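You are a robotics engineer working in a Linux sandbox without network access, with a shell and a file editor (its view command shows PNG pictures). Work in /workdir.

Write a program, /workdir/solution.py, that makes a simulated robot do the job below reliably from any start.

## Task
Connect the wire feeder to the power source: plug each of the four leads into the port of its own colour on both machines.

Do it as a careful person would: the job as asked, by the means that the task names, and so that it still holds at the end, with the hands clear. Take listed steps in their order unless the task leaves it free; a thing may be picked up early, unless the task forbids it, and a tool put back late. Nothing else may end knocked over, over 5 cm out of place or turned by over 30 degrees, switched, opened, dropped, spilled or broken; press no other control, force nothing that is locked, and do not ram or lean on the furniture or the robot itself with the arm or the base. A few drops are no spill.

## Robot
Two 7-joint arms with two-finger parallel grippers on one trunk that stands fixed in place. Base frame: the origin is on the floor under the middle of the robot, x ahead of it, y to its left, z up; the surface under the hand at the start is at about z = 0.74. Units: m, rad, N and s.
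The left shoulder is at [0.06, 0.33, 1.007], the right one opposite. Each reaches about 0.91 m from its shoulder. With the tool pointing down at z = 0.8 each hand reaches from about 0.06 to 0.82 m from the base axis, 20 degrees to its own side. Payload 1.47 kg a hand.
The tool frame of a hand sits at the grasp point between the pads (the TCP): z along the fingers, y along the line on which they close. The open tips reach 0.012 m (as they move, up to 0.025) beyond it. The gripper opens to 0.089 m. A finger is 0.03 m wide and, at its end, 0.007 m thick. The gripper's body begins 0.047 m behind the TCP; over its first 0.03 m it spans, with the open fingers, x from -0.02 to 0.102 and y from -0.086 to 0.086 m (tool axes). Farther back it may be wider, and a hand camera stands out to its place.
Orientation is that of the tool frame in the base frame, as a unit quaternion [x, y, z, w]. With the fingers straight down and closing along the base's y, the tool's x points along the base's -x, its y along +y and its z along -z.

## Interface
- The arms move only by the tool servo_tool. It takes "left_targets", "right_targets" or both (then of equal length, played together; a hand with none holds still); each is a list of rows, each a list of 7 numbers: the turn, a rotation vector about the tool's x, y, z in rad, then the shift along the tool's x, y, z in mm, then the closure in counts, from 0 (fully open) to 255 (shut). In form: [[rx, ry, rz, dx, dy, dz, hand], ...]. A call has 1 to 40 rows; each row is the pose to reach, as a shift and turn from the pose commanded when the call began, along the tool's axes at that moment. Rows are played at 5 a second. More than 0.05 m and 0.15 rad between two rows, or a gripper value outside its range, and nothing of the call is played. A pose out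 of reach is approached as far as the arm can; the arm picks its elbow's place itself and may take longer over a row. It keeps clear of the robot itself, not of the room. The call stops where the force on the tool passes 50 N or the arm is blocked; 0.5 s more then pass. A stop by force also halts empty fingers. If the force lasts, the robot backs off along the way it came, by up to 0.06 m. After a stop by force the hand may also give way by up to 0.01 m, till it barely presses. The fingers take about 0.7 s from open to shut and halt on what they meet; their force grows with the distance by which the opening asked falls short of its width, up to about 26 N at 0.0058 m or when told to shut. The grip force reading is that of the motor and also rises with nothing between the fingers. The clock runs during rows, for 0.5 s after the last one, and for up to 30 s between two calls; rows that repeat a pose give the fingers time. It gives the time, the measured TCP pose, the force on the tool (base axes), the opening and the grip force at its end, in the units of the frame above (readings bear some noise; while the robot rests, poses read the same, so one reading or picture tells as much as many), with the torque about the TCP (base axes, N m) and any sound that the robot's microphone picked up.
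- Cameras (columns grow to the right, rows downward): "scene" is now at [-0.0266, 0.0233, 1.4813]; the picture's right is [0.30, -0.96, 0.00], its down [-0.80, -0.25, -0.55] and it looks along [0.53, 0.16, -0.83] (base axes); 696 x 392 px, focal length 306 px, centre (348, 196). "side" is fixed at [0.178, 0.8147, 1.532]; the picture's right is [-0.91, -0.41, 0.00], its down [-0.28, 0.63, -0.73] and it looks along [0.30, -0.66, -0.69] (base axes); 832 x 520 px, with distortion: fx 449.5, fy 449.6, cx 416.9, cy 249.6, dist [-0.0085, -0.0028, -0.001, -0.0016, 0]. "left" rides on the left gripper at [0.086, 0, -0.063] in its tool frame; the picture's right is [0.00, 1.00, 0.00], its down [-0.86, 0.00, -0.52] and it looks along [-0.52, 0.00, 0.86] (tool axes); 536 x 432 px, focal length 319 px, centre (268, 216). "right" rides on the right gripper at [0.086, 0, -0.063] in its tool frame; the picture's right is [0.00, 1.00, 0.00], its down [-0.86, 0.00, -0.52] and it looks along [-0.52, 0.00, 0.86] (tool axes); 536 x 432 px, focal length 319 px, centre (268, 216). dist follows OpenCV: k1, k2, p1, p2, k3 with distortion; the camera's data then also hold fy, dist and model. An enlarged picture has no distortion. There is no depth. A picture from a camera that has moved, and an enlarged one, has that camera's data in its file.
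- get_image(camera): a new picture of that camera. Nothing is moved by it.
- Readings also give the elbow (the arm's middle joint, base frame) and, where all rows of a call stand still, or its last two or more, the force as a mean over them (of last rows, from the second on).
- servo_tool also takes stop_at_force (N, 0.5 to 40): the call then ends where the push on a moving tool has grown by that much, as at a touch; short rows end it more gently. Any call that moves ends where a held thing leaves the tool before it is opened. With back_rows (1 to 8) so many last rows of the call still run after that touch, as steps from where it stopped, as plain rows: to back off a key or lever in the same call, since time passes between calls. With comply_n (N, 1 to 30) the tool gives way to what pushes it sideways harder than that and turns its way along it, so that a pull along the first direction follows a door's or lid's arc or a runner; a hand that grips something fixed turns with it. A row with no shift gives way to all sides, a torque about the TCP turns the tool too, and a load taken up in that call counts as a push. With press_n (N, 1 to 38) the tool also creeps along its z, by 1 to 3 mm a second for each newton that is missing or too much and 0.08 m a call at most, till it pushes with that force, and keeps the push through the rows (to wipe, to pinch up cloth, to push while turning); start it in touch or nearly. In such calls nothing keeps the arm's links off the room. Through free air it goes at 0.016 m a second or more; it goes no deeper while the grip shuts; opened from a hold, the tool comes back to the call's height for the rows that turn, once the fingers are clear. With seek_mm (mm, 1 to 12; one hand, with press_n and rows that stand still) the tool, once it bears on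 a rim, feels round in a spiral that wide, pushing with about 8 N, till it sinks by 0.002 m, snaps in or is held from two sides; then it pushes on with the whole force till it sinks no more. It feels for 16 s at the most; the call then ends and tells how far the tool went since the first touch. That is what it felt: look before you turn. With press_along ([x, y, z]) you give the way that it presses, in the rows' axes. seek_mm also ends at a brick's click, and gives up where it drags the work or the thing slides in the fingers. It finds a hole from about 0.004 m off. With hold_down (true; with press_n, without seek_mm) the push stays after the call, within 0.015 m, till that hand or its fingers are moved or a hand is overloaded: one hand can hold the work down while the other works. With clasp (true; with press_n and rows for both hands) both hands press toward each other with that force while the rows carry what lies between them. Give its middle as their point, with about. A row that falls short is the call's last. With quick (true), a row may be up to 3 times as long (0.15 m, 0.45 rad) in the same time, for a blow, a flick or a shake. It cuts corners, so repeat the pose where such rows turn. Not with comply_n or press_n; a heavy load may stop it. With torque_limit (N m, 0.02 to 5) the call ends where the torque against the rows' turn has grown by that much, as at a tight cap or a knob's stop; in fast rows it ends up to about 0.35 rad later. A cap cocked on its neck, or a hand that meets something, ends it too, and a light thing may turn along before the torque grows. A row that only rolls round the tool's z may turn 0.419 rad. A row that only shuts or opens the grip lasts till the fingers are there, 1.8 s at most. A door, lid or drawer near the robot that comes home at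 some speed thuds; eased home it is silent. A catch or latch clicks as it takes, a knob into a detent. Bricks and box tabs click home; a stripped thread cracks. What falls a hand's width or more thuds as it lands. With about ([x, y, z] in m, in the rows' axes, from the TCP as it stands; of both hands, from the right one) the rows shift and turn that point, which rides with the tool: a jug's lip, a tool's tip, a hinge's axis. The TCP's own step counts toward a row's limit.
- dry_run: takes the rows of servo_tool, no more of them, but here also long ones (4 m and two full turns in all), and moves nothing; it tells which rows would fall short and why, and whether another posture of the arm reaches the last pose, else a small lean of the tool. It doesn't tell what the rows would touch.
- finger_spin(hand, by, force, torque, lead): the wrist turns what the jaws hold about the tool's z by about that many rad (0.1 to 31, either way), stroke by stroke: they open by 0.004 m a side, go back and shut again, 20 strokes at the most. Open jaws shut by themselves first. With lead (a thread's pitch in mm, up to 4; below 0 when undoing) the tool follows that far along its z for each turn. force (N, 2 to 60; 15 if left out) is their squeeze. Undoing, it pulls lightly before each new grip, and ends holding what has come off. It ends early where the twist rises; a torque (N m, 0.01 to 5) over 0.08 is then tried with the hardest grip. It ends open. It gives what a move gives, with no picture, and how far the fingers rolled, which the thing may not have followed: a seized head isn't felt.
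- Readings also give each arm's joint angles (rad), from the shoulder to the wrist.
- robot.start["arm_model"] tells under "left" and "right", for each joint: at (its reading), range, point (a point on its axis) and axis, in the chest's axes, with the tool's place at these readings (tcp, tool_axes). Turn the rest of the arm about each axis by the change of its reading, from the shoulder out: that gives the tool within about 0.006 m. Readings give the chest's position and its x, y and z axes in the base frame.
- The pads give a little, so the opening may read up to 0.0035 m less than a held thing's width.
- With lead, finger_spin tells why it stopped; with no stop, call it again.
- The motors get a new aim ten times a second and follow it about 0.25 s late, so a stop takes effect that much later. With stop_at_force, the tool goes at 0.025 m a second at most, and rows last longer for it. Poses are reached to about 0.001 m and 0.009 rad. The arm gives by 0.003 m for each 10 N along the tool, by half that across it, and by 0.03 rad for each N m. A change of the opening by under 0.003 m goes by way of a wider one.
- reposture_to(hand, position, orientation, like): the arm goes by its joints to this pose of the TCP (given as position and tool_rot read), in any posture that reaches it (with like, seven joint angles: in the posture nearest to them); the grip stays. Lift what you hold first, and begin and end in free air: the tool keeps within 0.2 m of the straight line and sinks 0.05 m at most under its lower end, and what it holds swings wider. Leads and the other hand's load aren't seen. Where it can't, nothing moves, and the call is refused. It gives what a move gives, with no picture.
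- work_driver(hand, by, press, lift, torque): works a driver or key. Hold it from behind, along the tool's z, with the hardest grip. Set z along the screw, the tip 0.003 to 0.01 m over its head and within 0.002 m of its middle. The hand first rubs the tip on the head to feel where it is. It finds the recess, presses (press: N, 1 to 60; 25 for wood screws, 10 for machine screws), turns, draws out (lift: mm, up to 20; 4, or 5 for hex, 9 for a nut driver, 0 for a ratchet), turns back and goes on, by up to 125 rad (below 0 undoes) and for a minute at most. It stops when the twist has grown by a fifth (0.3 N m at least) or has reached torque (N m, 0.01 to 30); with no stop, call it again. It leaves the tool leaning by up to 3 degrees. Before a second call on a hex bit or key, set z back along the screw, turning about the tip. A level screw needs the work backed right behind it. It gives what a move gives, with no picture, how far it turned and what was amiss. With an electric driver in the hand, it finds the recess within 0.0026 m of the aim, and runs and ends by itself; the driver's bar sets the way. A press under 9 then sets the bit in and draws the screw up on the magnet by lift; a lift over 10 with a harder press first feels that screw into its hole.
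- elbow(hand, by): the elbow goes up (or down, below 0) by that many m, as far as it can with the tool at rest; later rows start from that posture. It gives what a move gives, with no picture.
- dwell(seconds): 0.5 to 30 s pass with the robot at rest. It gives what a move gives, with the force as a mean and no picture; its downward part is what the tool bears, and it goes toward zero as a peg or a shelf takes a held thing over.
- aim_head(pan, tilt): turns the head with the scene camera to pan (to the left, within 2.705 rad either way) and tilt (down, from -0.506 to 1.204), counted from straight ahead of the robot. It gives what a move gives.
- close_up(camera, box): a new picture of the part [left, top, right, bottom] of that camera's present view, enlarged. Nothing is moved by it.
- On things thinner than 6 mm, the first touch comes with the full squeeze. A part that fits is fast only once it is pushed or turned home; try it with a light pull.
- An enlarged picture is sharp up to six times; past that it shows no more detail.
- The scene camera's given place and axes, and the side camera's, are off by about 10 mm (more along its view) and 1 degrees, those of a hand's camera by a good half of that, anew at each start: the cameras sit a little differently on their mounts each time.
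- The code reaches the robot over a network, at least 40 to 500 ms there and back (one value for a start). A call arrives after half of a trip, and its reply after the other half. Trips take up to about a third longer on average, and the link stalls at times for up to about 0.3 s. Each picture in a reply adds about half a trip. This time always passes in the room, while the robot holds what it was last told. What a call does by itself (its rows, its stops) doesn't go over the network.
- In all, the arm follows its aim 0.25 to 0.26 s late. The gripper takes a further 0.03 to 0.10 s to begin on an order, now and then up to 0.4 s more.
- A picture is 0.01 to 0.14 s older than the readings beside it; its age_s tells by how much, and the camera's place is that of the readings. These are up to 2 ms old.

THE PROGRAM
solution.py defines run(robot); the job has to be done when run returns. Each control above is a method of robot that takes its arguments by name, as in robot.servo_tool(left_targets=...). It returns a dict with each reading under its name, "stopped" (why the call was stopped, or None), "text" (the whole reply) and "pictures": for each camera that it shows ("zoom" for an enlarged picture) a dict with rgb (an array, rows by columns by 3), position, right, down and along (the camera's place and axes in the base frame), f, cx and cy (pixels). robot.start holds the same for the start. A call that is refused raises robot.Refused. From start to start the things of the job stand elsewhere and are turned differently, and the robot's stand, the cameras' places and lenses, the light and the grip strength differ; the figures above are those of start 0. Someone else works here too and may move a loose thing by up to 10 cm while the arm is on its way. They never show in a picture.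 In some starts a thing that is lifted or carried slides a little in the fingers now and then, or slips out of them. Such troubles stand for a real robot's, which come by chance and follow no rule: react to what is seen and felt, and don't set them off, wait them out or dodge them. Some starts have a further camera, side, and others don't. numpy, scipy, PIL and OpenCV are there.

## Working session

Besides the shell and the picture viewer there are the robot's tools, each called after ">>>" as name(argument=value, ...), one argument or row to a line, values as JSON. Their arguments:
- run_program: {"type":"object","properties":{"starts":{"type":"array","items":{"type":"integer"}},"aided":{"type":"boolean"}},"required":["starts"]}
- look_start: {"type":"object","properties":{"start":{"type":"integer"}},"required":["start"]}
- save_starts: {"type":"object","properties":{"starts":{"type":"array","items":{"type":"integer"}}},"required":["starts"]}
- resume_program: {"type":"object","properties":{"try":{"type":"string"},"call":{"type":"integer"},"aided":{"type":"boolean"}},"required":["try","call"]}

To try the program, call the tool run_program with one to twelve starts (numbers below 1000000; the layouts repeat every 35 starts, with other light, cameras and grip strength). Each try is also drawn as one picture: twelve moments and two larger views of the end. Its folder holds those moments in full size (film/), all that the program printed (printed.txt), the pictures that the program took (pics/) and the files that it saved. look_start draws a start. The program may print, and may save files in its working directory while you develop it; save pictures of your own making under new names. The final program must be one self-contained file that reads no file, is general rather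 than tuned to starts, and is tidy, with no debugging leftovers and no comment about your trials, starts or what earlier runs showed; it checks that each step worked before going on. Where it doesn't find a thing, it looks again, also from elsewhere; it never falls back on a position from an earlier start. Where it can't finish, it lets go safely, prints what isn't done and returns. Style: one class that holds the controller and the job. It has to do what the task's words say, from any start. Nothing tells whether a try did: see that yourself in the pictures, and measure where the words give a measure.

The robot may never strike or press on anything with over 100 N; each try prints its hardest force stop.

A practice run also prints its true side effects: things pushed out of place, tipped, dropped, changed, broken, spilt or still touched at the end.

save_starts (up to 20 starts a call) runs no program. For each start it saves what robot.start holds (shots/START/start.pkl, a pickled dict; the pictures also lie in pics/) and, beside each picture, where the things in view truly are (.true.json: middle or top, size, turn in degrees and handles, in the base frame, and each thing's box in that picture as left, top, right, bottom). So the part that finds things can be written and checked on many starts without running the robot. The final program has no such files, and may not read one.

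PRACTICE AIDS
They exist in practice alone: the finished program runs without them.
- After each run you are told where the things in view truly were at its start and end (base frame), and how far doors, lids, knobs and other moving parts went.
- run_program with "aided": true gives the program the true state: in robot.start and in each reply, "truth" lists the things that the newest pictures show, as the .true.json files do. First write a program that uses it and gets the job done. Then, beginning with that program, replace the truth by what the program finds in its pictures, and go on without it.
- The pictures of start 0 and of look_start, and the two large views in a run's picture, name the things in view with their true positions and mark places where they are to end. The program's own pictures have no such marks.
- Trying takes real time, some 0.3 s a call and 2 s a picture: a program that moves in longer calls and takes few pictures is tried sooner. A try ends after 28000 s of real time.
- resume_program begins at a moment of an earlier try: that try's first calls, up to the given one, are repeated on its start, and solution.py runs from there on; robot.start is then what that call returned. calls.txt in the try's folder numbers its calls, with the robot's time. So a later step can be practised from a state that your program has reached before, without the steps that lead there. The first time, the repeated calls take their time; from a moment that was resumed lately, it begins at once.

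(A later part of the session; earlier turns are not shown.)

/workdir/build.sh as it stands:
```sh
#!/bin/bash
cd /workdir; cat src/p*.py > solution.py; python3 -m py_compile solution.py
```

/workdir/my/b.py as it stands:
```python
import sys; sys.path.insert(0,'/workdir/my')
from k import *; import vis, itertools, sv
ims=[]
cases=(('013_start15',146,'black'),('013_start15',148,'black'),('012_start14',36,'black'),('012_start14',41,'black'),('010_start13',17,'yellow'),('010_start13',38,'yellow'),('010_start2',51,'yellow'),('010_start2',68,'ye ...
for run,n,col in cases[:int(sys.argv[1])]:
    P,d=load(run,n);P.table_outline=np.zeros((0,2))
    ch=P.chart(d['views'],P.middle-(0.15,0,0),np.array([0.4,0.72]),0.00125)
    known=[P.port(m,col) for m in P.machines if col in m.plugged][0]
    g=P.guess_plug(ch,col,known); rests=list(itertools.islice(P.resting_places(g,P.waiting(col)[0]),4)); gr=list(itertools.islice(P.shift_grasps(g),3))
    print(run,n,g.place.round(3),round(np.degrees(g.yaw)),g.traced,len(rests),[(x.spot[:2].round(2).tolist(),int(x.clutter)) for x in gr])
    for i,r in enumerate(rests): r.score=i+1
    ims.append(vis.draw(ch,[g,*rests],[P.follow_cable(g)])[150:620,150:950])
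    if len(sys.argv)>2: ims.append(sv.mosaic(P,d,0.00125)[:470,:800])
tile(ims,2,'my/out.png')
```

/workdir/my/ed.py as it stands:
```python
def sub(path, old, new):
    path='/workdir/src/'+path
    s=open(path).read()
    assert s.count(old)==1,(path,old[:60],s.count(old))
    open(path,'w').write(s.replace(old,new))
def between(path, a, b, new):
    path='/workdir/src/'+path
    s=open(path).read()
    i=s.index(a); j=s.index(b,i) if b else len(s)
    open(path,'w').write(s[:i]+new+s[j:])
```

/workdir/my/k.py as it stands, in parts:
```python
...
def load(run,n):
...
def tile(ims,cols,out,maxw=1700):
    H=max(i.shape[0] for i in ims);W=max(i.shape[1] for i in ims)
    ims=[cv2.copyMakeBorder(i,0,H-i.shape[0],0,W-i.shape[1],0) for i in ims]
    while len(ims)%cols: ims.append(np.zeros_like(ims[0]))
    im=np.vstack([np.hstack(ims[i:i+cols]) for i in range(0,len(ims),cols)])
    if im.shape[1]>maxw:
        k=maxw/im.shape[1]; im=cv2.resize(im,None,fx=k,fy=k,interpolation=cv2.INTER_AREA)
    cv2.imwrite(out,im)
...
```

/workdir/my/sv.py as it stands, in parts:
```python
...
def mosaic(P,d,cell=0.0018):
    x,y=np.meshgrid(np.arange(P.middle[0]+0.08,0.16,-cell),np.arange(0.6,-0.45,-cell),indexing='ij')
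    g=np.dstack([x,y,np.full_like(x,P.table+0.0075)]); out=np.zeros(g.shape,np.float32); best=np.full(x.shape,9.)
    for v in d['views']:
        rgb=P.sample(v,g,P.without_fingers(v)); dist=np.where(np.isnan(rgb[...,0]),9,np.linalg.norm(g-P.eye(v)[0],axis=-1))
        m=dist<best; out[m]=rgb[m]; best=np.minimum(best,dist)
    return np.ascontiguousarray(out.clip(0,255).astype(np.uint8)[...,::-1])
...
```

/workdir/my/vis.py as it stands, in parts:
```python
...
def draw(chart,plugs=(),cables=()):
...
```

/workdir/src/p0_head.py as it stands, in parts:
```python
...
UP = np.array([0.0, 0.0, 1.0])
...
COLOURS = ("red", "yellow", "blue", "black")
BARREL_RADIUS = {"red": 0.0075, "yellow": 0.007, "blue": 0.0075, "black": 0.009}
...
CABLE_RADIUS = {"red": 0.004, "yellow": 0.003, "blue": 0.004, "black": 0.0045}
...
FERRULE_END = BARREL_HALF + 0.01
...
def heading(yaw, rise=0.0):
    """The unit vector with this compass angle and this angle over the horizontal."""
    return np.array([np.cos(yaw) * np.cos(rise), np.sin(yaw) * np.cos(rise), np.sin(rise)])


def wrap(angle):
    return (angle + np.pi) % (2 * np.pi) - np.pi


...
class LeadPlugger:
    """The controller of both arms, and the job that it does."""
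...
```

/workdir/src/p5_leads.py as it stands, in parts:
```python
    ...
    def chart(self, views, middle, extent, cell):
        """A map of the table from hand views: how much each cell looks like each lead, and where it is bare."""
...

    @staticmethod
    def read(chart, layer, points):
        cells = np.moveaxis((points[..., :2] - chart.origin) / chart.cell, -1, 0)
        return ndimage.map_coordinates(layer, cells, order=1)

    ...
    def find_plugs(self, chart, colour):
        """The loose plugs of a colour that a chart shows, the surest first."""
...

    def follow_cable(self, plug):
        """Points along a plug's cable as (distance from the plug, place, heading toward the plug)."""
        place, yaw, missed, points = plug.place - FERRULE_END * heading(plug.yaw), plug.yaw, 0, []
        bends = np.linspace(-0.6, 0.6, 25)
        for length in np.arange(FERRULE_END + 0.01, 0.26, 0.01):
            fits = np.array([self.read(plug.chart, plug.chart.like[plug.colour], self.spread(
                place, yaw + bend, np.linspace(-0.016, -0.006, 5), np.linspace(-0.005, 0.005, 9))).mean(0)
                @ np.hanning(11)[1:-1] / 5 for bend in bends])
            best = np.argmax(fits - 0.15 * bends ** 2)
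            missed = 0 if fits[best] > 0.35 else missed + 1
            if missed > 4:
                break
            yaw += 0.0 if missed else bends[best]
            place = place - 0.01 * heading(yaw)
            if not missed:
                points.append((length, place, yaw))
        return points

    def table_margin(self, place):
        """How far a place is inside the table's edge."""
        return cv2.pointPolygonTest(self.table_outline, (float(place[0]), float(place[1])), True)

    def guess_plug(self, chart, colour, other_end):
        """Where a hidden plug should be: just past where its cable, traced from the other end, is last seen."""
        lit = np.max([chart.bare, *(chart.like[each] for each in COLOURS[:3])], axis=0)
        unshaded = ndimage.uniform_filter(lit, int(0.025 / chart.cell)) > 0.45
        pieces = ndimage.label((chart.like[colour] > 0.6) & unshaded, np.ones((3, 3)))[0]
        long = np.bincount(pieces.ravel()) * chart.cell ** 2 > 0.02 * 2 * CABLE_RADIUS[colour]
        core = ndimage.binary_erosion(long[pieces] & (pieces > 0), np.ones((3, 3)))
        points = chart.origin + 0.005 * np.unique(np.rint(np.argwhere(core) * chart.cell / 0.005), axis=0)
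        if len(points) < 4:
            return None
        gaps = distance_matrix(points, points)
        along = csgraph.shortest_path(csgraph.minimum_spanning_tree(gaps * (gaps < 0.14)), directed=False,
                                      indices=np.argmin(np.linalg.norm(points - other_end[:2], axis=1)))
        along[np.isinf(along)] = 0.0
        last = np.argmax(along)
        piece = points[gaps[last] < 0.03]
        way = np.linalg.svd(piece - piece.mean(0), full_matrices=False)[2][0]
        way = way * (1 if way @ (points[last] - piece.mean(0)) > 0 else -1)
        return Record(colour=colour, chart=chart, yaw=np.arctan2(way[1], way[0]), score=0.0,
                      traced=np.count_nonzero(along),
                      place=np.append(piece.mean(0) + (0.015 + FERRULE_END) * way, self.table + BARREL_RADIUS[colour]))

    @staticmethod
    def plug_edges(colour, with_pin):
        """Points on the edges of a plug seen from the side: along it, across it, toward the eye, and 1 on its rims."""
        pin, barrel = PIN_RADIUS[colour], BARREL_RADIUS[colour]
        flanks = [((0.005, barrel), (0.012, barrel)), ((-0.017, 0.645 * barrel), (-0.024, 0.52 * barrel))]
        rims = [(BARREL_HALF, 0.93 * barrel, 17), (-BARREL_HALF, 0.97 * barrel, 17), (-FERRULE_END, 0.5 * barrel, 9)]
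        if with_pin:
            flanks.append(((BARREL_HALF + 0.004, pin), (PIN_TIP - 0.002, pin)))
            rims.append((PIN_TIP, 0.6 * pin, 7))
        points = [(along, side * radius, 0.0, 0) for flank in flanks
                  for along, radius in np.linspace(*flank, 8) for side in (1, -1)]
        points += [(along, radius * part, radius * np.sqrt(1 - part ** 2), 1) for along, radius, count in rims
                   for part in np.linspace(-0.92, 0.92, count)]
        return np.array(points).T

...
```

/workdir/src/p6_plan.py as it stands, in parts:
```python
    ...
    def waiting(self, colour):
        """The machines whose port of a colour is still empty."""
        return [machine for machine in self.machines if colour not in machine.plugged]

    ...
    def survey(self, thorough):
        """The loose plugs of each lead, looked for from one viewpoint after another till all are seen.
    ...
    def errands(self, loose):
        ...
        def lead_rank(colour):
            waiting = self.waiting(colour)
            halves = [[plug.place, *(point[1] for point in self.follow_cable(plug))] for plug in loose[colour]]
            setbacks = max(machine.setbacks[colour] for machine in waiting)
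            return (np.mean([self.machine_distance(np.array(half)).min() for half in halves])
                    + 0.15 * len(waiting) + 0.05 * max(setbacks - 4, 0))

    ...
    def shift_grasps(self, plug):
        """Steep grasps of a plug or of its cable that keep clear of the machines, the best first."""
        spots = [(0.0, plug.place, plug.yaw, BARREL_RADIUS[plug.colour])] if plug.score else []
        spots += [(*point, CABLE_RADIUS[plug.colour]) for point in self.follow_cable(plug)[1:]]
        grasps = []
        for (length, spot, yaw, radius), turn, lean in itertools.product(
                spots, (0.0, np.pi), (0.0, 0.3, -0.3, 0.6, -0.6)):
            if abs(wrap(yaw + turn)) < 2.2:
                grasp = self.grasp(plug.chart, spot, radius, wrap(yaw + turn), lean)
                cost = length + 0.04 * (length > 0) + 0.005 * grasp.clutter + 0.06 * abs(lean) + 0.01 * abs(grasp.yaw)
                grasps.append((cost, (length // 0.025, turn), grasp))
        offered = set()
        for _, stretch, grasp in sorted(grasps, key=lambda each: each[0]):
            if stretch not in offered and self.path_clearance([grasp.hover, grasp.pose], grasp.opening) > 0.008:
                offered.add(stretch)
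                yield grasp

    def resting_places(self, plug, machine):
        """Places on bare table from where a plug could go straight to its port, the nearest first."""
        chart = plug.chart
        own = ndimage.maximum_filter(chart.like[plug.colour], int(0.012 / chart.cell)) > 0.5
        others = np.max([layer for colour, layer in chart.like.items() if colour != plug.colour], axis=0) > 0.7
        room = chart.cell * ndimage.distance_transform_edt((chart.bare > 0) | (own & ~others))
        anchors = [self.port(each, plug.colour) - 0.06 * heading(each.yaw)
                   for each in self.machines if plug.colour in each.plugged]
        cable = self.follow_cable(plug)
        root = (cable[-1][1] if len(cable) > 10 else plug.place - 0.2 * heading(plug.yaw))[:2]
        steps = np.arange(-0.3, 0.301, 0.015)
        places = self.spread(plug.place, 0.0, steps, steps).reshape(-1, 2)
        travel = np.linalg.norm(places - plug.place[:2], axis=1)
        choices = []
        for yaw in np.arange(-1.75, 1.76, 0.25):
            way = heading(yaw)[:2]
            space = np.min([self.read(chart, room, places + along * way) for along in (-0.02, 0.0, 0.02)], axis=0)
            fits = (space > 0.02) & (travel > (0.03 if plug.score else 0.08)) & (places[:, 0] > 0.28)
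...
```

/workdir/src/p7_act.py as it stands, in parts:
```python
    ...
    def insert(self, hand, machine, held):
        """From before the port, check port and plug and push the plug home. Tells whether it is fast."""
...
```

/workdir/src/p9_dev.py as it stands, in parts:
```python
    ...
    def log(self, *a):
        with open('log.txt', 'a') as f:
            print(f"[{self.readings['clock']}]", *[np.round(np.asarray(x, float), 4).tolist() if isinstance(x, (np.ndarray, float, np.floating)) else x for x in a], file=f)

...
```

View /workdir/my/out.png

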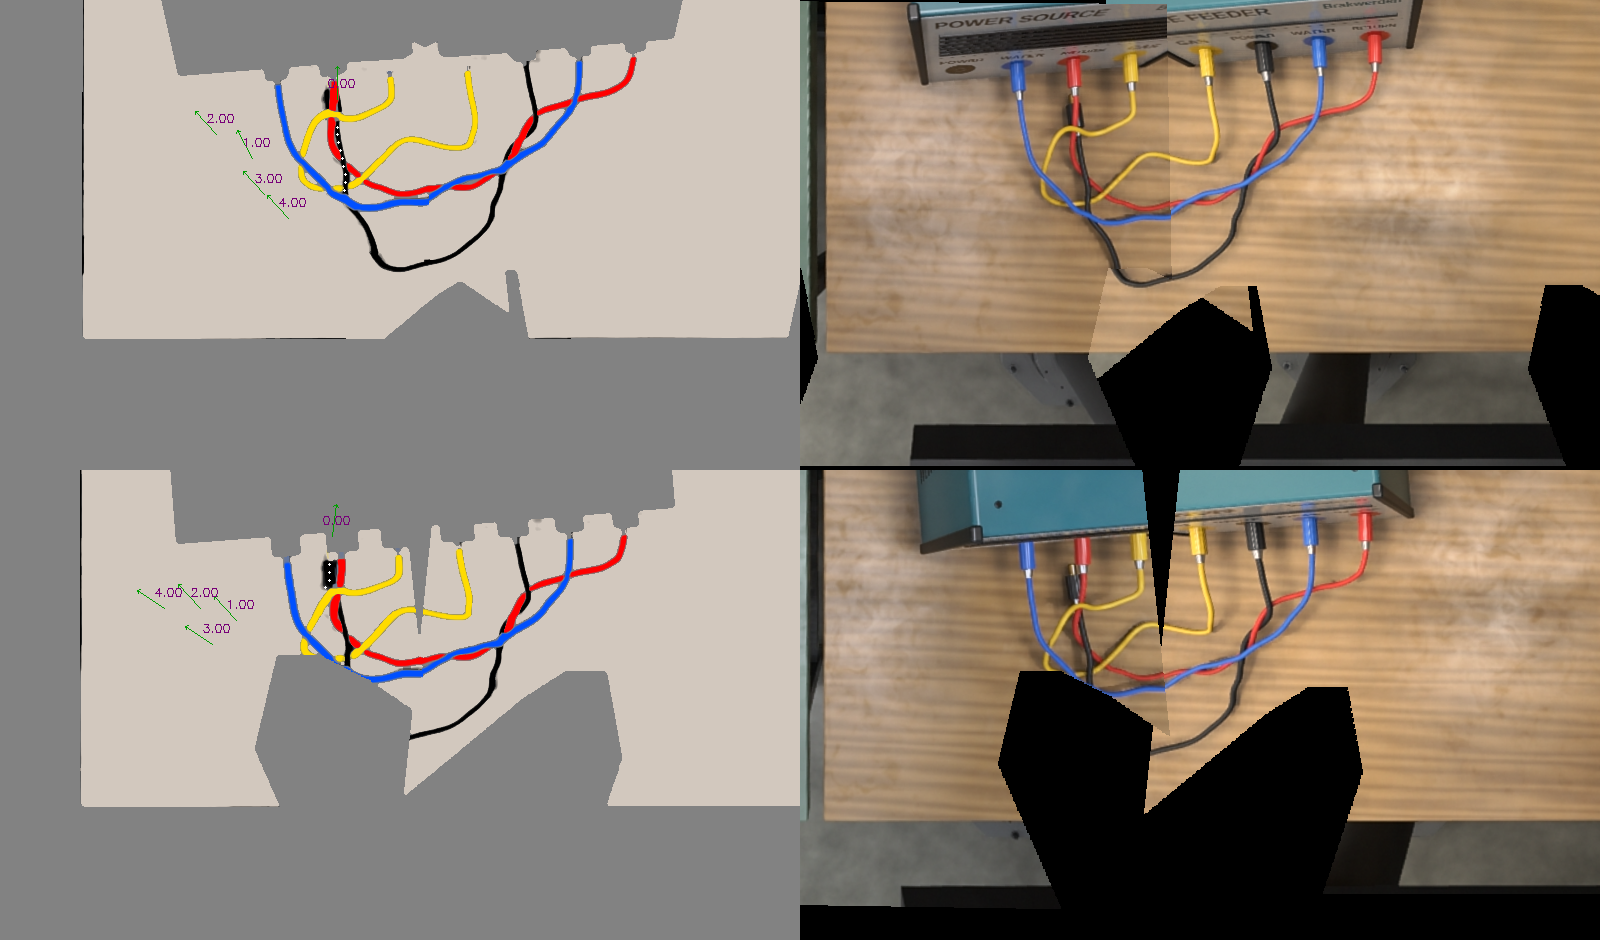

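```bash
cd /workdir && python3 - <<'EOF'
import re,glob,numpy as np
for r in sorted(glob.glob('runs/01[0-3]*')):
    L=[l for l in open(r+'/log.txt') if 'lay out' in l or 'errands' in l or 'NO GRIP' in l or 'lead not' in l or 'SNAG' in l]
    for i,l in enumerate(L):
        if 'lay out' in l:
            col=l.split()[4]; n=list(map(float,re.findall(r'-?\d+\.?\d*',l)))
            t,px,py,yaw,gx,gy,gyaw,sx,sy,rad,lean,cl=n
            if rad<0.005:
                nxt=next((x for x in L[i+1:]),'')
                res=re.findall(col+r'\([^)]*\)',nxt) if 'errands' in nxt else nxt.strip()
                print(r[5:],t,col,'L %.2f'%np.hypot(px-sx,py-sy),'cl',cl,(px,py,yaw),'->',(gx,gy,gyaw),res)
EOF
```

```text
010_start13 64.4 red L 0.17 cl 0.0 (0.4932, -0.2021, -86.0) -> (0.4182, -0.2021, -86.0) ['red(0.461,-0.194,-72,0.87)', 'red(0.457,0.395,76,0.78)']
010_start13 180.1 yellow L 0.06 cl 4.0 (0.4333, -0.1605, -71.0) -> (0.4483, -0.0855, -72.0) ['yellow(0.444,-0.086,-69,0.86)', 'yellow(0.407,0.497,72,0.70)']
010_start13 433.8 yellow L 0.04 cl 0.0 (0.3478, 0.233, -70.0) -> (0.3928, 0.338, -86.0) []
010_start13 494.9 yellow L 0.05 cl 0.0 (0.4319, 0.5398, 78.0) -> (0.4169, 0.4498, 72.0) ['yellow(0.438,0.485,57,0.62)']
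010_start19 65.5 red L 0.09 cl 0.0 (0.452, 0.3355, 90.0) -> (0.407, 0.3655, 57.0) [82.4] NO GRIP
010_start19 92.4 red L 0.10 cl 0.0 (0.4522, 0.3353, 92.0) -> (0.4072, 0.3653, 57.0) [106.9] NO GRIP
010_start19 148.1 red L 0.08 cl 0.0 (0.457, 0.2785, 85.0) -> (0.382, 0.3685, 86.0) ['red(0.387,0.369,80,0.90)', 'red(0.357,-0.230,-92,0.89)']
010_start2 72.2 red L 0.25 cl 0.0 (0.6004, -0.2158, -90.0) -> (0.5554, -0.3058, -57.0) [84.2] NO GRIP
010_start2 106.2 red L 0.25 cl 0.0 (0.6002, -0.2157, -91.0) -> (0.5552, -0.2307, -57.0) [118.4] NO GRIP
010_start2 303.1 red L 0.04 cl 0.0 (0.582, -0.2048, -64.0) -> (0.552, -0.2348, -57.0) ['red(0.542,-0.241,-74,0.84)', 'red(0.478,0.351,82,0.90)']
010_start2 766.8 yellow L 0.04 cl 0.0 (0.3936, 0.1023, 99.0) -> (0.5286, 0.0273, 29.0) []
010_start2 814.9 yellow L 0.16 cl 1.0 (0.5961, -0.0934, -15.0) -> (0.5211, -0.0484, -29.0) ['yellow(0.587,-0.251,-29,0.83)']
010_start2 845.5 yellow L 0.08 cl 0.0 (0.5874, -0.2514, -29.0) -> (0.5124, -0.2214, -57.0) []
010_start2 895.3 yellow L 0.07 cl 0.0 (0.5365, -0.1925, -32.0) -> (0.4615, -0.1775, -57.0) ['yellow(0.476,-0.165,-30,0.86)']
010_start2 924.7 yellow L 0.06 cl 0.0 (0.4756, -0.1652, -30.0) -> (0.5206, -0.2402, -57.0) ['yellow(0.529,-0.233,-42,0.81)']
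010_start3 97.2 red L 0.07 cl 0.0 (0.5166, 0.2317, 88.0) -> (0.4566, 0.2917, 86.0) ['red(0.457,0.296,93,0.92)', 'red(0.483,-0.303,-92,0.90)']
010_start3 290.7 black L 0.18 cl 0.0 (0.4588, -0.1948, -66.0) -> (0.4888, -0.1198, -57.0) ['black(0.471,-0.115,-47,0.87)']
010_start4 244.2 red L 0.09 cl 0.0 (0.4152, 0.3237, 92.0) -> (0.5052, 0.2637, 57.0) ['red(0.458,0.289,78,0.90)']
010_start4 271.8 red L 0.04 cl 0.0 (0.4582, 0.2893, 78.0) -> (0.5032, 0.2593, 57.0) ['red(0.504,0.266,60,0.89)']
011_start8 803.6 yellow L 0.05 cl 0.0 (0.3958, 0.528, 80.0) -> (0.4258, 0.453, 72.0) ['yellow(0.427,0.456,64,0.65)']
011_start9 736.1 red L 0.15 cl 0.0 (0.4765, -0.0475, -78.0) -> (0.4015, -0.0925, -57.0) ['red(0.448,0.446,73,0.86)', 'red(0.458,0.022,-7,0.90)']
011_start9 863.3 red L 0.11 cl 0.0 (0.4545, 0.025, 8.0) -> (0.4245, 0.115, 0.0) [868.1] lead not at the spot
011_start9 874.1 red L 0.11 cl 0.0 (0.4539, 0.025, 8.0) -> (0.4239, 0.115, 0.0) [878.9] lead not at the spot
011_start9 884.9 red L 0.12 cl 0.0 (0.4543, 0.0248, 8.0) -> (0.3943, -0.0802, -43.0) [889.6] lead not at the spot
011_start9 895.4 red L 0.12 cl 0.0 (0.4545, 0.0249, 8.0) -> (0.3945, -0.0801, -43.0) [900.3] lead not at the spot
011_start9 906.2 red L 0.12 cl 0.0 (0.4545, 0.025, 8.0) -> (0.3945, -0.08, -43.0) [911.0] lead not at the spot
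011_start9 917.0 red L 0.15 cl 0.0 (0.4545, 0.0254, 8.0) -> (0.3495, -0.0346, -57.0) ['red(0.419,0.025,-19,0.76)']
011_start9 946.6 red L 0.19 cl 68.0 (0.4187, 0.025, -19.0) -> (0.3887, -0.08, -43.0) [959.7] NO GRIP
011_start9 969.3 red L 0.15 cl 86.0 (0.4258, 0.0235, -18.0) -> (0.3508, -0.0365, -57.0) []
011_start9 1010.5 red L 0.21 cl 75.0 (0.2639, 0.1036, -170.0) -> (0.2939, -0.0464, -100.0) ['red(0.191,0.385,60,0.83)', 'red(0.182,0.344,79,0.57)']
011_start9 1191.9 red L 0.05 cl 0.0 (0.1856, 0.1637, -172.0) -> (0.2906, 0.3137, 100.0) [1196.9] lead not at the spot
011_start9 1232.7 red L 0.05 cl 0.0 (0.1854, 0.1639, -173.0) -> (0.2904, 0.3139, 100.0) [1237.7] lead not at the spot
011_start9 1249.3 red L 0.10 cl 110.0 (0.5072, 0.03, -49.0) -> (0.4172, 0.06, -29.0) [1261.2] NO GRIP
011_start9 1277.8 red L 0.20 cl 110.0 (0.5079, 0.0318, -46.0) -> (0.4479, 0.1218, -14.0) ['red(0.442,0.042,-20,0.91)']
011_start9 1491.0 yellow L 0.07 cl 0.0 (0.4419, -0.0712, -36.0) -> (0.3969, -0.1162, -43.0) ['yellow(0.398,-0.109,-36,0.86)']
011_start9 1660.5 red L 0.04 cl 66.0 (0.3765, 0.0388, -43.0) -> (0.3315, -0.0812, -57.0) [1672.7] NO GRIP
012_start10 77.1 red L 0.04 cl 0.0 (0.4493, 0.3169, 87.0) -> (0.4043, 0.3169, 86.0) ['red(0.403,0.319,88,0.90)', 'red(0.411,-0.281,-95,0.81)']
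012_start11 56.5 red L 0.18 cl 0.0 (0.5428, 0.3116, 91.0) -> (0.5128, 0.2216, 72.0) ['red(0.576,-0.350,-62,0.93)', 'red(0.486,0.228,82,0.92)']
012_start11 260.3 black L 0.05 cl 0.0 (0.4099, -0.1662, -82.0) -> (0.3799, -0.1512, -86.0) ['black(0.380,-0.149,-86,0.86)']
012_start12 162.3 red L 0.14 cl 0.0 (0.512, 0.2518, 85.0) -> (0.542, 0.1918, 72.0) ['red(0.551,0.188,61,0.93)']
012_start14 174.3 red L 0.04 cl 0.0 (0.4724, 0.3037, 98.0) -> (0.4424, 0.2887, 86.0) ['red(0.441,0.287,86,0.93)']
012_start14 213.1 red L 0.04 cl 0.0 (0.4411, 0.2867, 86.0) -> (0.4261, 0.2567, 86.0) ['red(0.428,0.258,84,0.94)']
012_start14 251.0 red L 0.04 cl 0.0 (0.428, 0.2584, 84.0) -> (0.503, 0.2434, 72.0) ['red(0.502,0.238,55,0.93)']
012_start14 327.3 red L 0.05 cl 0.0 (0.4071, 0.1974, 57.0) -> (0.4221, 0.1524, 43.0) ['red(0.418,0.156,44,0.90)']
012_start14 362.4 red L 0.05 cl 7.0 (0.4176, 0.1559, 44.0) -> (0.4926, 0.1859, 43.0) ['red(0.484,0.195,45,0.91)']
012_start14 689.6 black L 0.04 cl 0.0 (0.3483, 0.2543, 124.0) -> (0.3633, 0.1643, -100.0) ['black(0.186,0.236,141,0.00)']
012_start14 760.9 black L 0.04 cl 0.0 (0.186, 0.2362, 141.0) -> (0.321, 0.2662, 100.0) [787.0] SNAG
012_start14 834.1 black L 0.04 cl 0.0 (0.1868, 0.2425, 142.0) -> (0.3218, 0.2725, 100.0) [861.4] SNAG
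012_start14 881.4 black L 0.04 cl 0.0 (0.2992, 0.5265, -1.0) -> (0.3292, 0.4515, -14.0) [887.6] lead not at the spot
012_start14 905.2 black L 0.04 cl 0.0 (0.2992, 0.5265, -1.0) -> (0.3292, 0.4515, -14.0) [910.7] lead not at the spot
012_start14 933.7 black L 0.05 cl 0.0 (0.3107, 0.5264, 0.0) -> (0.3707, 0.4964, 0.0) [939.2] lead not at the spot
012_start14 961.4 black L 0.04 cl 3.0 (0.3108, 0.5264, 0.0) -> (0.3258, 0.4514, -14.0) [966.9] lead not at the spot
012_start14 1093.3 black L 0.04 cl 6.0 (0.3106, 0.5264, 0.0) -> (0.2956, 0.4664, -14.0) [1099.6] lead not at the spot
012_start14 1118.6 black L 0.04 cl 3.0 (0.3105, 0.5264, 0.0) -> (0.2955, 0.4664, -14.0) [1124.2] lead not at the spot
012_start14 1175.0 black L 0.08 cl 0.0 (0.2996, 0.5265, -1.0) -> (0.3896, 0.4965, 0.0) [1180.4] lead not at the spot
012_start14 1191.6 black L 0.04 cl 0.0 (0.2993, 0.5264, 0.0) -> (0.3443, 0.4514, -14.0) [1197.6] lead not at the spot
012_start14 1216.0 black L 0.04 cl 0.0 (0.2996, 0.5264, -1.0) -> (0.3296, 0.4964, 0.0) [1221.6] lead not at the spot
012_start14 1287.7 black L 0.04 cl 0.0 (0.3108, 0.5264, 0.0) -> (0.3708, 0.4964, 0.0) [1294.1] lead not at the spot
012_start14 1311.2 black L 0.04 cl 0.0 (0.3106, 0.5264, 0.0) -> (0.3706, 0.4964, 0.0) [1316.6] lead not at the spot
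012_start14 1339.3 black L 0.05 cl 0.0 (0.2992, 0.5265, -1.0) -> (0.2992, 0.4665, -14.0) [1345.0] lead not at the spot
012_start14 1367.7 black L 0.05 cl 0.0 (0.2986, 0.5264, -1.0) -> (0.3586, 0.4664, -14.0) [1373.2] lead not at the spot
012_start14 1407.7 black L 0.04 cl 2.0 (0.3107, 0.5264, 0.0) -> (0.2957, 0.4664, -14.0) [1413.4] lead not at the spot
012_start14 1437.0 black L 0.08 cl 0.0 (0.2988, 0.5264, 0.0) -> (0.3438, 0.4514, -14.0) [1442.5] lead not at the spot
012_start14 1464.7 black L 0.08 cl 0.0 (0.2985, 0.5264, 0.0) -> (0.3435, 0.4514, -14.0) [1470.5] lead not at the spot
012_start14 1482.3 black L 0.08 cl 0.0 (0.2986, 0.5264, 0.0) -> (0.3436, 0.4514, -14.0) [1488.5] lead not at the spot
012_start14 1506.6 black L 0.05 cl 0.0 (0.2992, 0.5264, -1.0) -> (0.3292, 0.4964, 0.0) [1512.2] lead not at the spot
012_start14 1561.7 black L 0.05 cl 0.0 (0.2992, 0.5265, -1.0) -> (0.3292, 0.4965, 0.0) [1567.3] lead not at the spot
012_start14 1578.1 black L 0.04 cl 0.0 (0.2992, 0.5264, 0.0) -> (0.2992, 0.4664, -14.0) [1584.2] lead not at the spot
012_start18 93.3 red L 0.04 cl 0.0 (0.4445, 0.2621, 84.0) -> (0.4295, 0.2321, 57.0) ['red(0.404,0.245,75,0.92)', 'red(0.483,-0.333,-66,0.92)']
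012_start9 107.1 red L 0.11 cl 0.0 (0.4714, -0.107, -88.0) -> (0.4114, -0.092, -86.0) ['red(0.468,0.500,70,0.92)', 'red(0.436,-0.084,-70,0.92)']
013_start14 164.1 black L 0.05 cl 0.0 (0.4962, -0.1858, -83.0) -> (0.4962, -0.1558, -72.0) ['black(0.496,-0.156,-69,0.81)']
013_start14 328.1 red L 0.10 cl 0.0 (0.4606, 0.3133, 69.0) -> (0.4906, 0.2383, 57.0) ['red(0.493,0.236,54,0.93)']
013_start15 436.1 yellow L 0.08 cl 115.0 (0.6386, 0.1772, -27.0) -> (0.5636, 0.1922, 0.0) ['yellow(0.419,0.227,131,0.00)']
013_start15 491.2 yellow L 0.09 cl 0.0 (0.4186, 0.2265, 131.0) -> (0.5236, 0.2265, 86.0) ['yellow(0.679,0.199,16,0.00)']
013_start15 600.4 yellow L 0.10 cl 0.0 (0.4958, 0.1395, -30.0) -> (0.5558, 0.1695, -72.0) ['yellow(0.678,0.191,7,0.00)']
013_start15 728.1 black L 0.16 cl 36.0 (0.5887, 0.3442, 76.0) -> (0.5587, 0.3592, 43.0) ['black(0.623,0.281,24,0.91)', 'black(0.590,-0.158,-56,0.88)']
013_start15 780.9 yellow L 0.08 cl 0.0 (0.6384, 0.1755, 17.0) -> (0.5634, 0.1905, -14.0) [786.6] lead not at the spot
013_start15 885.5 black L 0.20 cl 0.0 (0.6223, 0.2836, 19.0) -> (0.5623, 0.3436, 29.0) ['black(0.579,0.248,10,0.00)']
013_start15 941.6 black L 0.14 cl 0.0 (0.5791, 0.2484, 10.0) -> (0.5491, 0.3234, 29.0) ['black(0.629,0.248,-18,0.00)']
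013_start15 1108.8 yellow L 0.09 cl 0.0 (0.4965, 0.2827, 161.0) -> (0.5265, 0.3727, 72.0) [1123.9] NO GRIP
013_start15 1157.7 yellow L 0.12 cl 0.0 (0.5075, 0.3052, 172.0) -> (0.4925, 0.4252, 100.0) [1164.2] lead not at the spot
013_start15 1262.0 yellow L 0.14 cl 79.0 (0.6371, 0.1754, -16.0) -> (0.5321, 0.1754, 0.0) [1267.7] lead not at the spot
013_start16 69.1 red L 0.06 cl 0.0 (0.4513, -0.1873, -91.0) -> (0.3613, -0.1423, -100.0) ['red(0.466,0.428,88,0.92)', 'red(0.358,-0.153,-107,0.92)']
013_start16 389.9 yellow L 0.06 cl 0.0 (0.4759, 0.2422, 58.0) -> (0.4309, 0.2272, 43.0) ['yellow(0.404,0.245,74,0.94)', 'yellow(0.266,-0.341,-103,0.92)']
013_start17 103.4 red L 0.05 cl 0.0 (0.4448, -0.2885, -97.0) -> (0.4748, -0.2585, -72.0) ['red(0.474,-0.261,-68,0.92)']
013_start20 62.1 black L 0.07 cl 0.0 (0.5613, 0.4037, 90.0) -> (0.5313, 0.3437, 72.0) ['black(0.527,0.351,78,0.92)', 'black(0.576,-0.239,-87,0.87)']
013_start21 61.3 black L 0.07 cl 0.0 (0.5347, 0.2793, 84.0) -> (0.5047, 0.2043, 57.0) ['black(0.498,0.210,61,0.90)', 'black(0.460,-0.369,-87,0.88)']
013_start21 274.4 black L 0.10 cl 31.0 (0.4699, 0.2256, 73.0) -> (0.4099, 0.2406, 86.0) ['black(0.487,-0.355,-79,0.90)', 'black(0.430,0.240,88,0.91)']
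013_start22 72.9 black L 0.13 cl 0.0 (0.5354, 0.3599, 91.0) -> (0.4304, 0.4349, 86.0) ['black(0.451,0.432,70,0.75)', 'black(0.499,-0.152,-79,0.76)']
013_start22 111.1 red L 0.13 cl 0.0 (0.5075, -0.1219, -73.0) -> (0.4475, -0.1369, -86.0) ['red(0.498,-0.126,-68,0.89)', 'red(0.443,0.465,94,0.90)']
013_start22 144.8 red L 0.14 cl 0.0 (0.4982, -0.1265, -68.0) -> (0.4382, -0.1415, -86.0) ['red(0.472,-0.141,-76,0.85)', 'red(0.442,0.456,98,0.89)']
013_start22 178.2 red L 0.16 cl 0.0 (0.4717, -0.1407, -76.0) -> (0.4117, -0.1407, -86.0) ['red(0.440,0.455,100,0.89)', 'red(0.431,-0.141,-86,0.84)']
013_start22 496.8 black L 0.06 cl 0.0 (0.3957, -0.1166, -96.0) -> (0.3807, -0.0866, -100.0) ['black(0.383,-0.087,-98,0.67)']
```

```bash
cd /workdir && python3 - <<'EOF'
import sys; sys.path.insert(0,'my')
from ed import *
between('p5_leads.py','    def follow_cable(','    @staticmethod\n    def plug_edges','''    def table_margin(self, place):
        """How far a place is inside the table's edge."""
        return cv2.pointPolygonTest(self.table_outline, (float(place[0]), float(place[1])), True)

    @staticmethod
    def lead_points(chart, colour):
        """Points on a lead all over a chart, leaving out specks and deep shade."""
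        lit = np.max([chart.bare, *(chart.like[each] for each in COLOURS[:3])], axis=0)
        unshaded = ndimage.uniform_filter(lit, int(0.025 / chart.cell)) > 0.45
        pieces = ndimage.label((chart.like[colour] > 0.6) & unshaded, np.ones((3, 3)))[0]
        long = np.bincount(pieces.ravel()) * chart.cell ** 2 > 0.02 * 2 * CABLE_RADIUS[colour]
        core = ndimage.binary_erosion(long[pieces] & (pieces > 0))
        return chart.origin + 0.004 * np.unique(np.rint(np.argwhere(core) * chart.cell / 0.004), axis=0)

    def trace_cable(self, chart, colour, start):
        """The spots where a lead shows, from a start to its farthest end, each with its length and heading back."""
        points = self.lead_points(chart, colour)
        if len(points) < 4:
            return []
        gaps, offsets = distance_matrix(points, points), np.linalg.norm(points - start[:2], axis=1)
        links = np.maximum(csgraph.minimum_spanning_tree(gaps * (gaps < 0.14)).toarray(), gaps * (gaps < 0.01))
        along, before = csgraph.shortest_path(links, directed=False, indices=offsets.argmin(), return_predecessors=True)
        route = [np.argmax(np.nan_to_num(along, posinf=0.0))]
        while before[route[0]] >= 0:
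            route.insert(0, before[route[0]])
        lengths = np.arange(0.0, along[route[-1]] + 0.0101, 0.01)
        line = ndimage.gaussian_filter1d([np.interp(lengths, along[route], axis) for axis in points[route].T], 1.0)
        yaws = np.arctan2(*-np.gradient(line, axis=1)[::-1])
        shown = self.read(chart, chart.like[colour], line.T) > 0.4
        return [Record(length=length + offsets.min(), place=np.append(place, self.table), yaw=yaw)
                for length, place, yaw in zip(lengths[shown], line.T[shown], yaws[shown])]

    def follow_cable(self, plug, length=0.26):
        """The spots where a plug's own cable shows, up to a length from it."""
        return [spot for spot in self.trace_cable(plug.chart, plug.colour, plug.place)
                if FERRULE_END + 0.015 < spot.length < length]

    def guess_plug(self, chart, colour, other_end):
        """Where a hidden plug should be: just past where its cable, traced from the other end, is last seen."""
        spots = self.trace_cable(chart, colour, other_end)
        if len(spots) < 3:
            return None
        yaw = wrap(spots[-2].yaw + np.pi)
        return Record(colour=colour, chart=chart, yaw=yaw, score=0.0, traced=len(spots),
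                      place=spots[-1].place + FERRULE_END * heading(yaw) + BARREL_RADIUS[colour] * UP)

''')
sub('p6_plan.py','*(point[1] for point in self.follow_cable(plug))','*(spot.place for spot in self.follow_cable(plug))')
sub('p6_plan.py','''        spots += [(*point, CABLE_RADIUS[plug.colour]) for point in self.follow_cable(plug)[1:]]
''','''        spots += [(spot.length, spot.place, spot.yaw, CABLE_RADIUS[plug.colour]) for spot in self.follow_cable(plug, 0.35)]
''')
sub('p6_plan.py','cable[-1][1] if','cable[-1].place if')
EOF
./build.sh; cat my/vis.py; cat > my/c.py <<'EOF'
import sys,time; sys.path.insert(0,'/workdir/my')
from k import *; import solution_013 as O, vis
rng=np.random.default_rng(0); fs=sorted(glob.glob('/workdir/runs/01[23]*/k*survey.pkl')); bad=[];n=0;T=0
for f in rng.choice(fs,50,replace=False):
    run,k=f.split('/')[-2],f.split('/')[-1][1:4]
    P,d=load(run,k); ch=P.chart(d['views'],P.middle-(0.15,0,0),np.array([0.4,0.72]),0.00125)
    for c in S.COLOURS:
        for p in P.find_plugs(ch,c)[:len(P.waiting(c))]:
            t=time.time(); new=P.follow_cable(p); T+=time.time()-t; old=O.LeadPlugger.follow_cable(P,p); n+=1
            if not old or not new: print(run,k,c,len(old),len(new)); continue
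            D=np.array([[np.linalg.norm(a.place[:2]-b[1][:2]) for b in old] for a in new]); j=D.argmin(1)
            ye=np.array([abs(S.wrap(a.yaw-old[i][2])) for a,i in zip(new,j)])[D.min(1)<0.01]
            if D.min(1).max()>0.015 or len(new)<len(old)-4 or np.median(ye)>0.15: print(run,k,c,p.place.round(2),len(old),len(new),D.min(1).max().round(3),np.median(ye).round(2),ye.max().round(2) if len(ye) else 0)
print(n,T/n)
EOF
python3 my/c.py
```

```text
import numpy as np, cv2
COL={'red':(0,0,255),'yellow':(0,220,255),'blue':(255,80,0),'black':(0,0,0)}
def draw(chart,plugs=(),cables=()):
    im=np.where((chart.bare>0)[...,None],np.array([190,200,210.]),np.array([130,130,130.]))
    for c in COL: a=chart.like[c][...,None]; im=im*(1-a)+a*np.array(COL[c])
    im=np.ascontiguousarray(im[::-1,::-1].astype(np.uint8)); H,W=im.shape[:2]
    px=lambda p:(int(W-1-(p[1]-chart.origin[1])/chart.cell),int(H-1-(p[0]-chart.origin[0])/chart.cell))
    for p in plugs:
        u=np.array([np.cos(p.yaw),np.sin(p.yaw),0])
        cv2.arrowedLine(im,px(p.place),px(p.place+0.04*u),(0,160,0),1); q=px(p.place)
        cv2.putText(im,'%.2f'%p.score,(q[0]-10,q[1]-12),0,0.4,(120,0,120),1)
    for c in cables:
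        for _,p,_ in c: cv2.circle(im,px(p),1,(255,255,255),-1)
    return im
012_start10 027 black [ 0.42 -0.23  0.75] 4 11 0.163 0.1 0.12
012_start14 079 black 23 0
012_start9 040 black [0.25 0.46 0.75] 23 22 0.016 0.04 0.18
012_start10 036 black 4 0
012_start10 022 black [ 0.42 -0.23  0.75] 5 11 0.17 0.07 0.1
012_start10 010 black [ 0.44 -0.37  0.75] 8 11 0.139 0.04 0.07
013_start15 057 black [ 0.53 -0.25  0.75] 16 17 0.026 0.04 0.21
013_start16 045 blue [ 0.25 -0.24  0.75] 16 18 0.059 0.03 0.21
013_start15 068 blue 2 0
013_start15 068 black [0.62 0.28 0.75] 20 15 0.004 0.06 0.47
012_start14 095 black 3 0
013_start15 067 black [0.62 0.28 0.75] 1 18 0.218 nan 0
012_start10 003 black 23 0
012_start10 028 black 4 0
012_start10 001 black [ 0.44 -0.36  0.75] 23 15 0.003 0.06 0.14
012_start14 103 black 2 0
013_start21 055 yellow [ 0.4  -0.2   0.75] 2 7 0.124 0.01 0.01
013_start21 003 blue [0.28 0.24 0.75] 12 13 0.104 0.04 0.1
013_start15 080 blue [0.39 0.4  0.75] 2 2 0.003 0.24 0.28
013_start15 058 black [ 0.53 -0.25  0.75] 16 18 0.03 0.05 0.15
013_start15 105 yellow 0 14
013_start15 105 blue 0 0
013_start15 105 black 0 8
013_start15 050 black [ 0.53 -0.25  0.75] 11 18 0.09 0.08 0.15
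013_start15 027 red [ 0.45 -0.25  0.75] 13 16 0.092 0.02 0.1
013_start15 027 red 0 13
013_start15 027 black [ 0.51 -0.24  0.75] 23 18 0.004 0.04 0.21
196 0.02605934897247626
numpy/_core/fromnumeric.py:3860: RuntimeWarning: Mean of empty slice.
  return _methods._mean(a, axis=axis, dtype=dtype,
numpy/_core/_methods.py:144: RuntimeWarning: invalid value encountered in scalar divide
  ret = ret.dtype.type(ret / rcount)
```

```bash
cd /workdir && sed -i 's/for _,p,_ in c: cv2.circle(im,px(p)/for p in c: cv2.circle(im,px(p.place)/' my/vis.py && cat > my/d.py <<'EOF'
import sys,time; sys.path.insert(0,'/workdir/my')
from k import *; import vis, sv
ims=[]
for a in sys.argv[1:]:
    run,k=a.split(':'); P,d=load(run,k); ch=P.chart(d['views'],P.middle-(0.15,0,0),np.array([0.4,0.72]),0.00125)
    ps=[p for c in S.COLOURS for p in P.find_plugs(ch,c)[:len(P.waiting(c))]]
    ims.append(vis.draw(ch,ps,[P.follow_cable(p) for p in ps])[150:620,150:1050]); ims.append(sv.mosaic(P,d,0.00125)[:470])
tile(ims,2,'my/out.png',1500)
EOF
python3 my/d.py 012_start10:3 012_start10:36
```

```text
(no output)
```

View /workdir/my/out.png

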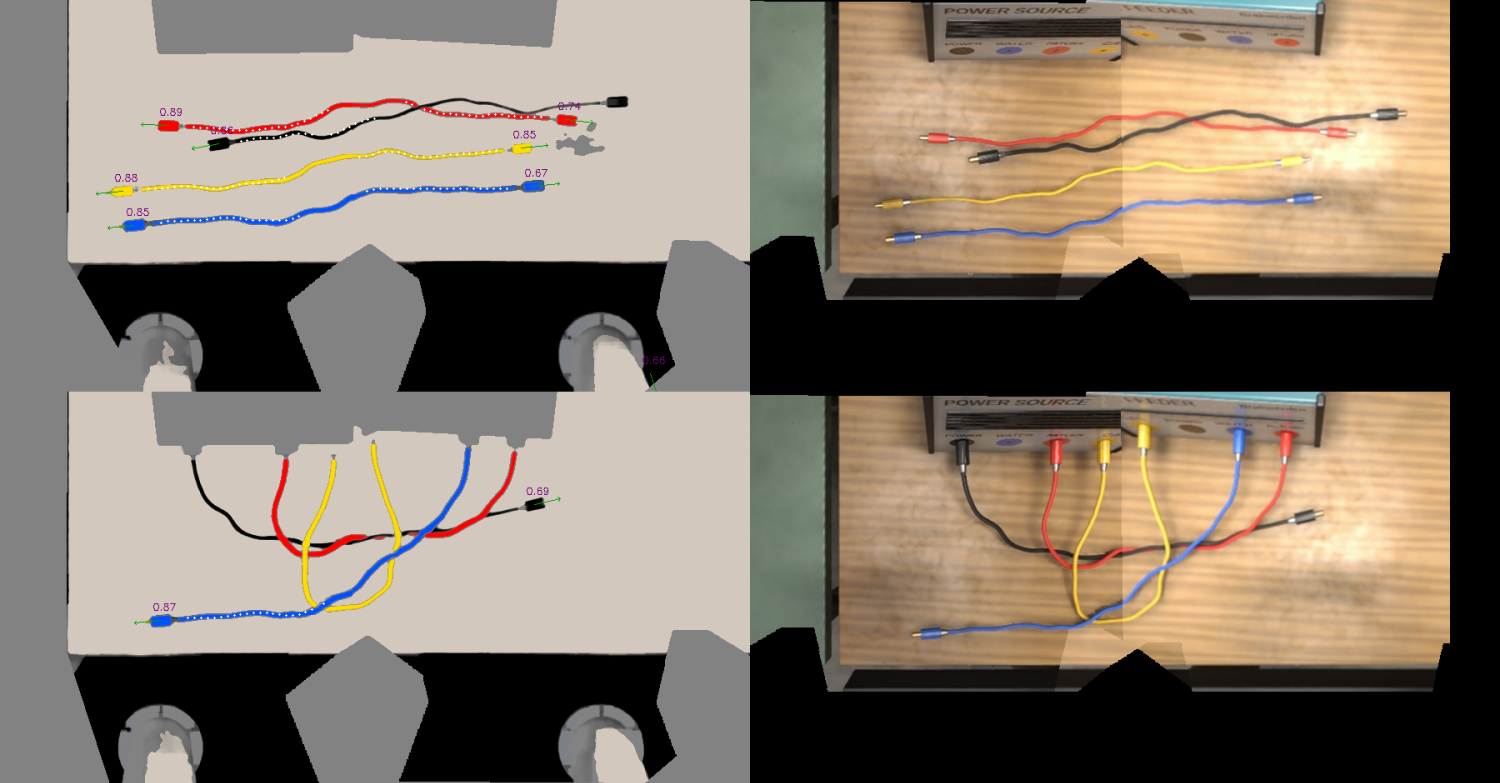

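```bash
cd /workdir && python3 - <<'EOF'
import sys; sys.path.insert(0,'my')
from ed import *
between('p5_leads.py','        pieces = ndimage.label((chart.like','    def trace_cable','''        pieces = ndimage.label((cv2.GaussianBlur(chart.like[colour], (0, 0), 0.002 / chart.cell) > 0.45) & unshaded)[0]
        long = np.bincount(pieces.ravel()) * chart.cell ** 2 > 0.025 * CABLE_RADIUS[colour]
        cells = np.argwhere(long[pieces] & (pieces > 0))
        return chart.origin + 0.004 * np.unique(np.rint(cells * chart.cell / 0.004), axis=0)

''')
sub('p5_leads.py','''        along, before = csgraph.shortest_path(links, directed=False, indices=offsets.argmin(), return_predecessors=True)
        route = [np.argmax(np.nan_to_num(along, posinf=0.0))]
        while before[route[0]] >= 0:
            route.insert(0, before[route[0]])
        lengths = np.arange(0.0, along[route[-1]] + 0.0101, 0.01)
        line = ndimage.gaussian_filter1d([np.interp(lengths, along[route], axis) for axis in points[route].T], 1.0)
''','''        toll = 2 - self.read(chart, chart.like[colour], points)
        costs, before = csgraph.dijkstra(links * np.add.outer(toll, toll), False, offsets.argmin(), True)
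        route = [np.argmax(np.nan_to_num(costs, posinf=0.0))]
        while before[route[0]] >= 0:
            route.insert(0, before[route[0]])
        along = np.cumsum([0.0, *gaps[route[:-1], route[1:]]])
        lengths = np.arange(0.0, along[-1] + 0.0101, 0.01)
        line = ndimage.gaussian_filter1d([np.interp(lengths, along, axis) for axis in points[route].T], 1.0)
''')
EOF
./build.sh; sed -i "s/P,d=load(run,k); ch=/P,d=load(run,k); P.table_outline=np.zeros((0,2)); ch=/" my/c.py my/d.py; python3 my/c.py 2>/dev/null; python3 my/b.py 8
```

```text
012_start10 027 black [ 0.42 -0.23  0.75] 4 10 0.18 0.04 0.1
012_start10 022 black [ 0.42 -0.23  0.75] 5 10 0.171 0.02 0.06
012_start10 010 black 8 0
013_start15 057 black [ 0.53 -0.25  0.75] 16 16 0.03 0.05 0.12
013_start16 045 blue [ 0.25 -0.24  0.75] 16 17 0.059 0.03 0.11
013_start15 068 blue [0.39 0.4  0.75] 2 2 0.004 0.22 0.23
013_start15 067 black [0.62 0.28 0.75] 1 18 0.204 0.17 0.17
012_start10 003 black 15 0
012_start10 028 black [ 0.42 -0.23  0.75] 4 14 0.175 0.05 0.08
012_start10 001 black [ 0.44 -0.36  0.75] 23 14 0.005 0.1 0.2
013_start21 055 yellow [ 0.4  -0.2   0.75] 2 10 0.168 0.1 0.1
013_start21 003 blue [0.28 0.24 0.75] 12 13 0.105 0.04 0.09
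013_start15 080 blue [0.39 0.4  0.75] 2 2 0.005 0.2 0.22
013_start15 058 black [ 0.53 -0.25  0.75] 16 18 0.04 0.04 0.14
013_start15 105 yellow 0 17
013_start15 105 blue 0 0
013_start15 105 black 0 7
013_start15 050 black [ 0.53 -0.25  0.75] 11 20 0.099 0.06 0.2
013_start15 027 red [ 0.45 -0.25  0.75] 13 16 0.092 0.06 0.19
013_start15 027 red 0 14
013_start15 027 blue [0.39 0.4  0.75] 2 2 0.004 0.15 0.18
193 0.029139332203049734
013_start15 146 [0.634 0.262 0.749] -3 50 4 [([0.43, 0.21], 0), ([0.42, 0.21], 0), ([0.4, 0.2], 0)]
013_start15 148 [0.632 0.269 0.749] 4 38 4 [([0.4, 0.14], 0), ([0.4, 0.14], 0), ([0.4, 0.13], 0)]
012_start14 36 [0.466 0.529 0.749] 64 56 4 [([0.45, 0.49], 0), ([0.44, 0.48], 0), ([0.45, 0.49], 0)]
012_start14 41 [0.309 0.149 0.749] -166 28 4 [([0.35, 0.16], 0), ([0.36, 0.16], 0), ([0.46, 0.25], 4)]
010_start13 17 [0.422 0.539 0.747] 54 57 4 [([0.4, 0.5], 0), ([0.39, 0.49], 0), ([0.39, 0.47], 0)]
010_start13 38 [0.437 0.544 0.747] 72 50 4 [([0.42, 0.49], 0), ([0.42, 0.49], 0), ([0.42, 0.5], 3)]
010_start2 51 [ 0.526 -0.191  0.748] -76 49 4 [([0.42, 0.01], 0), ([0.41, 0.02], 0), ([0.41, 0.02], 0)]
010_start2 68 [ 0.559 -0.223  0.748] -52 60 4 [([0.51, -0.17], 0), ([0.5, -0.17], 0), ([0.48, -0.16], 0)]
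```

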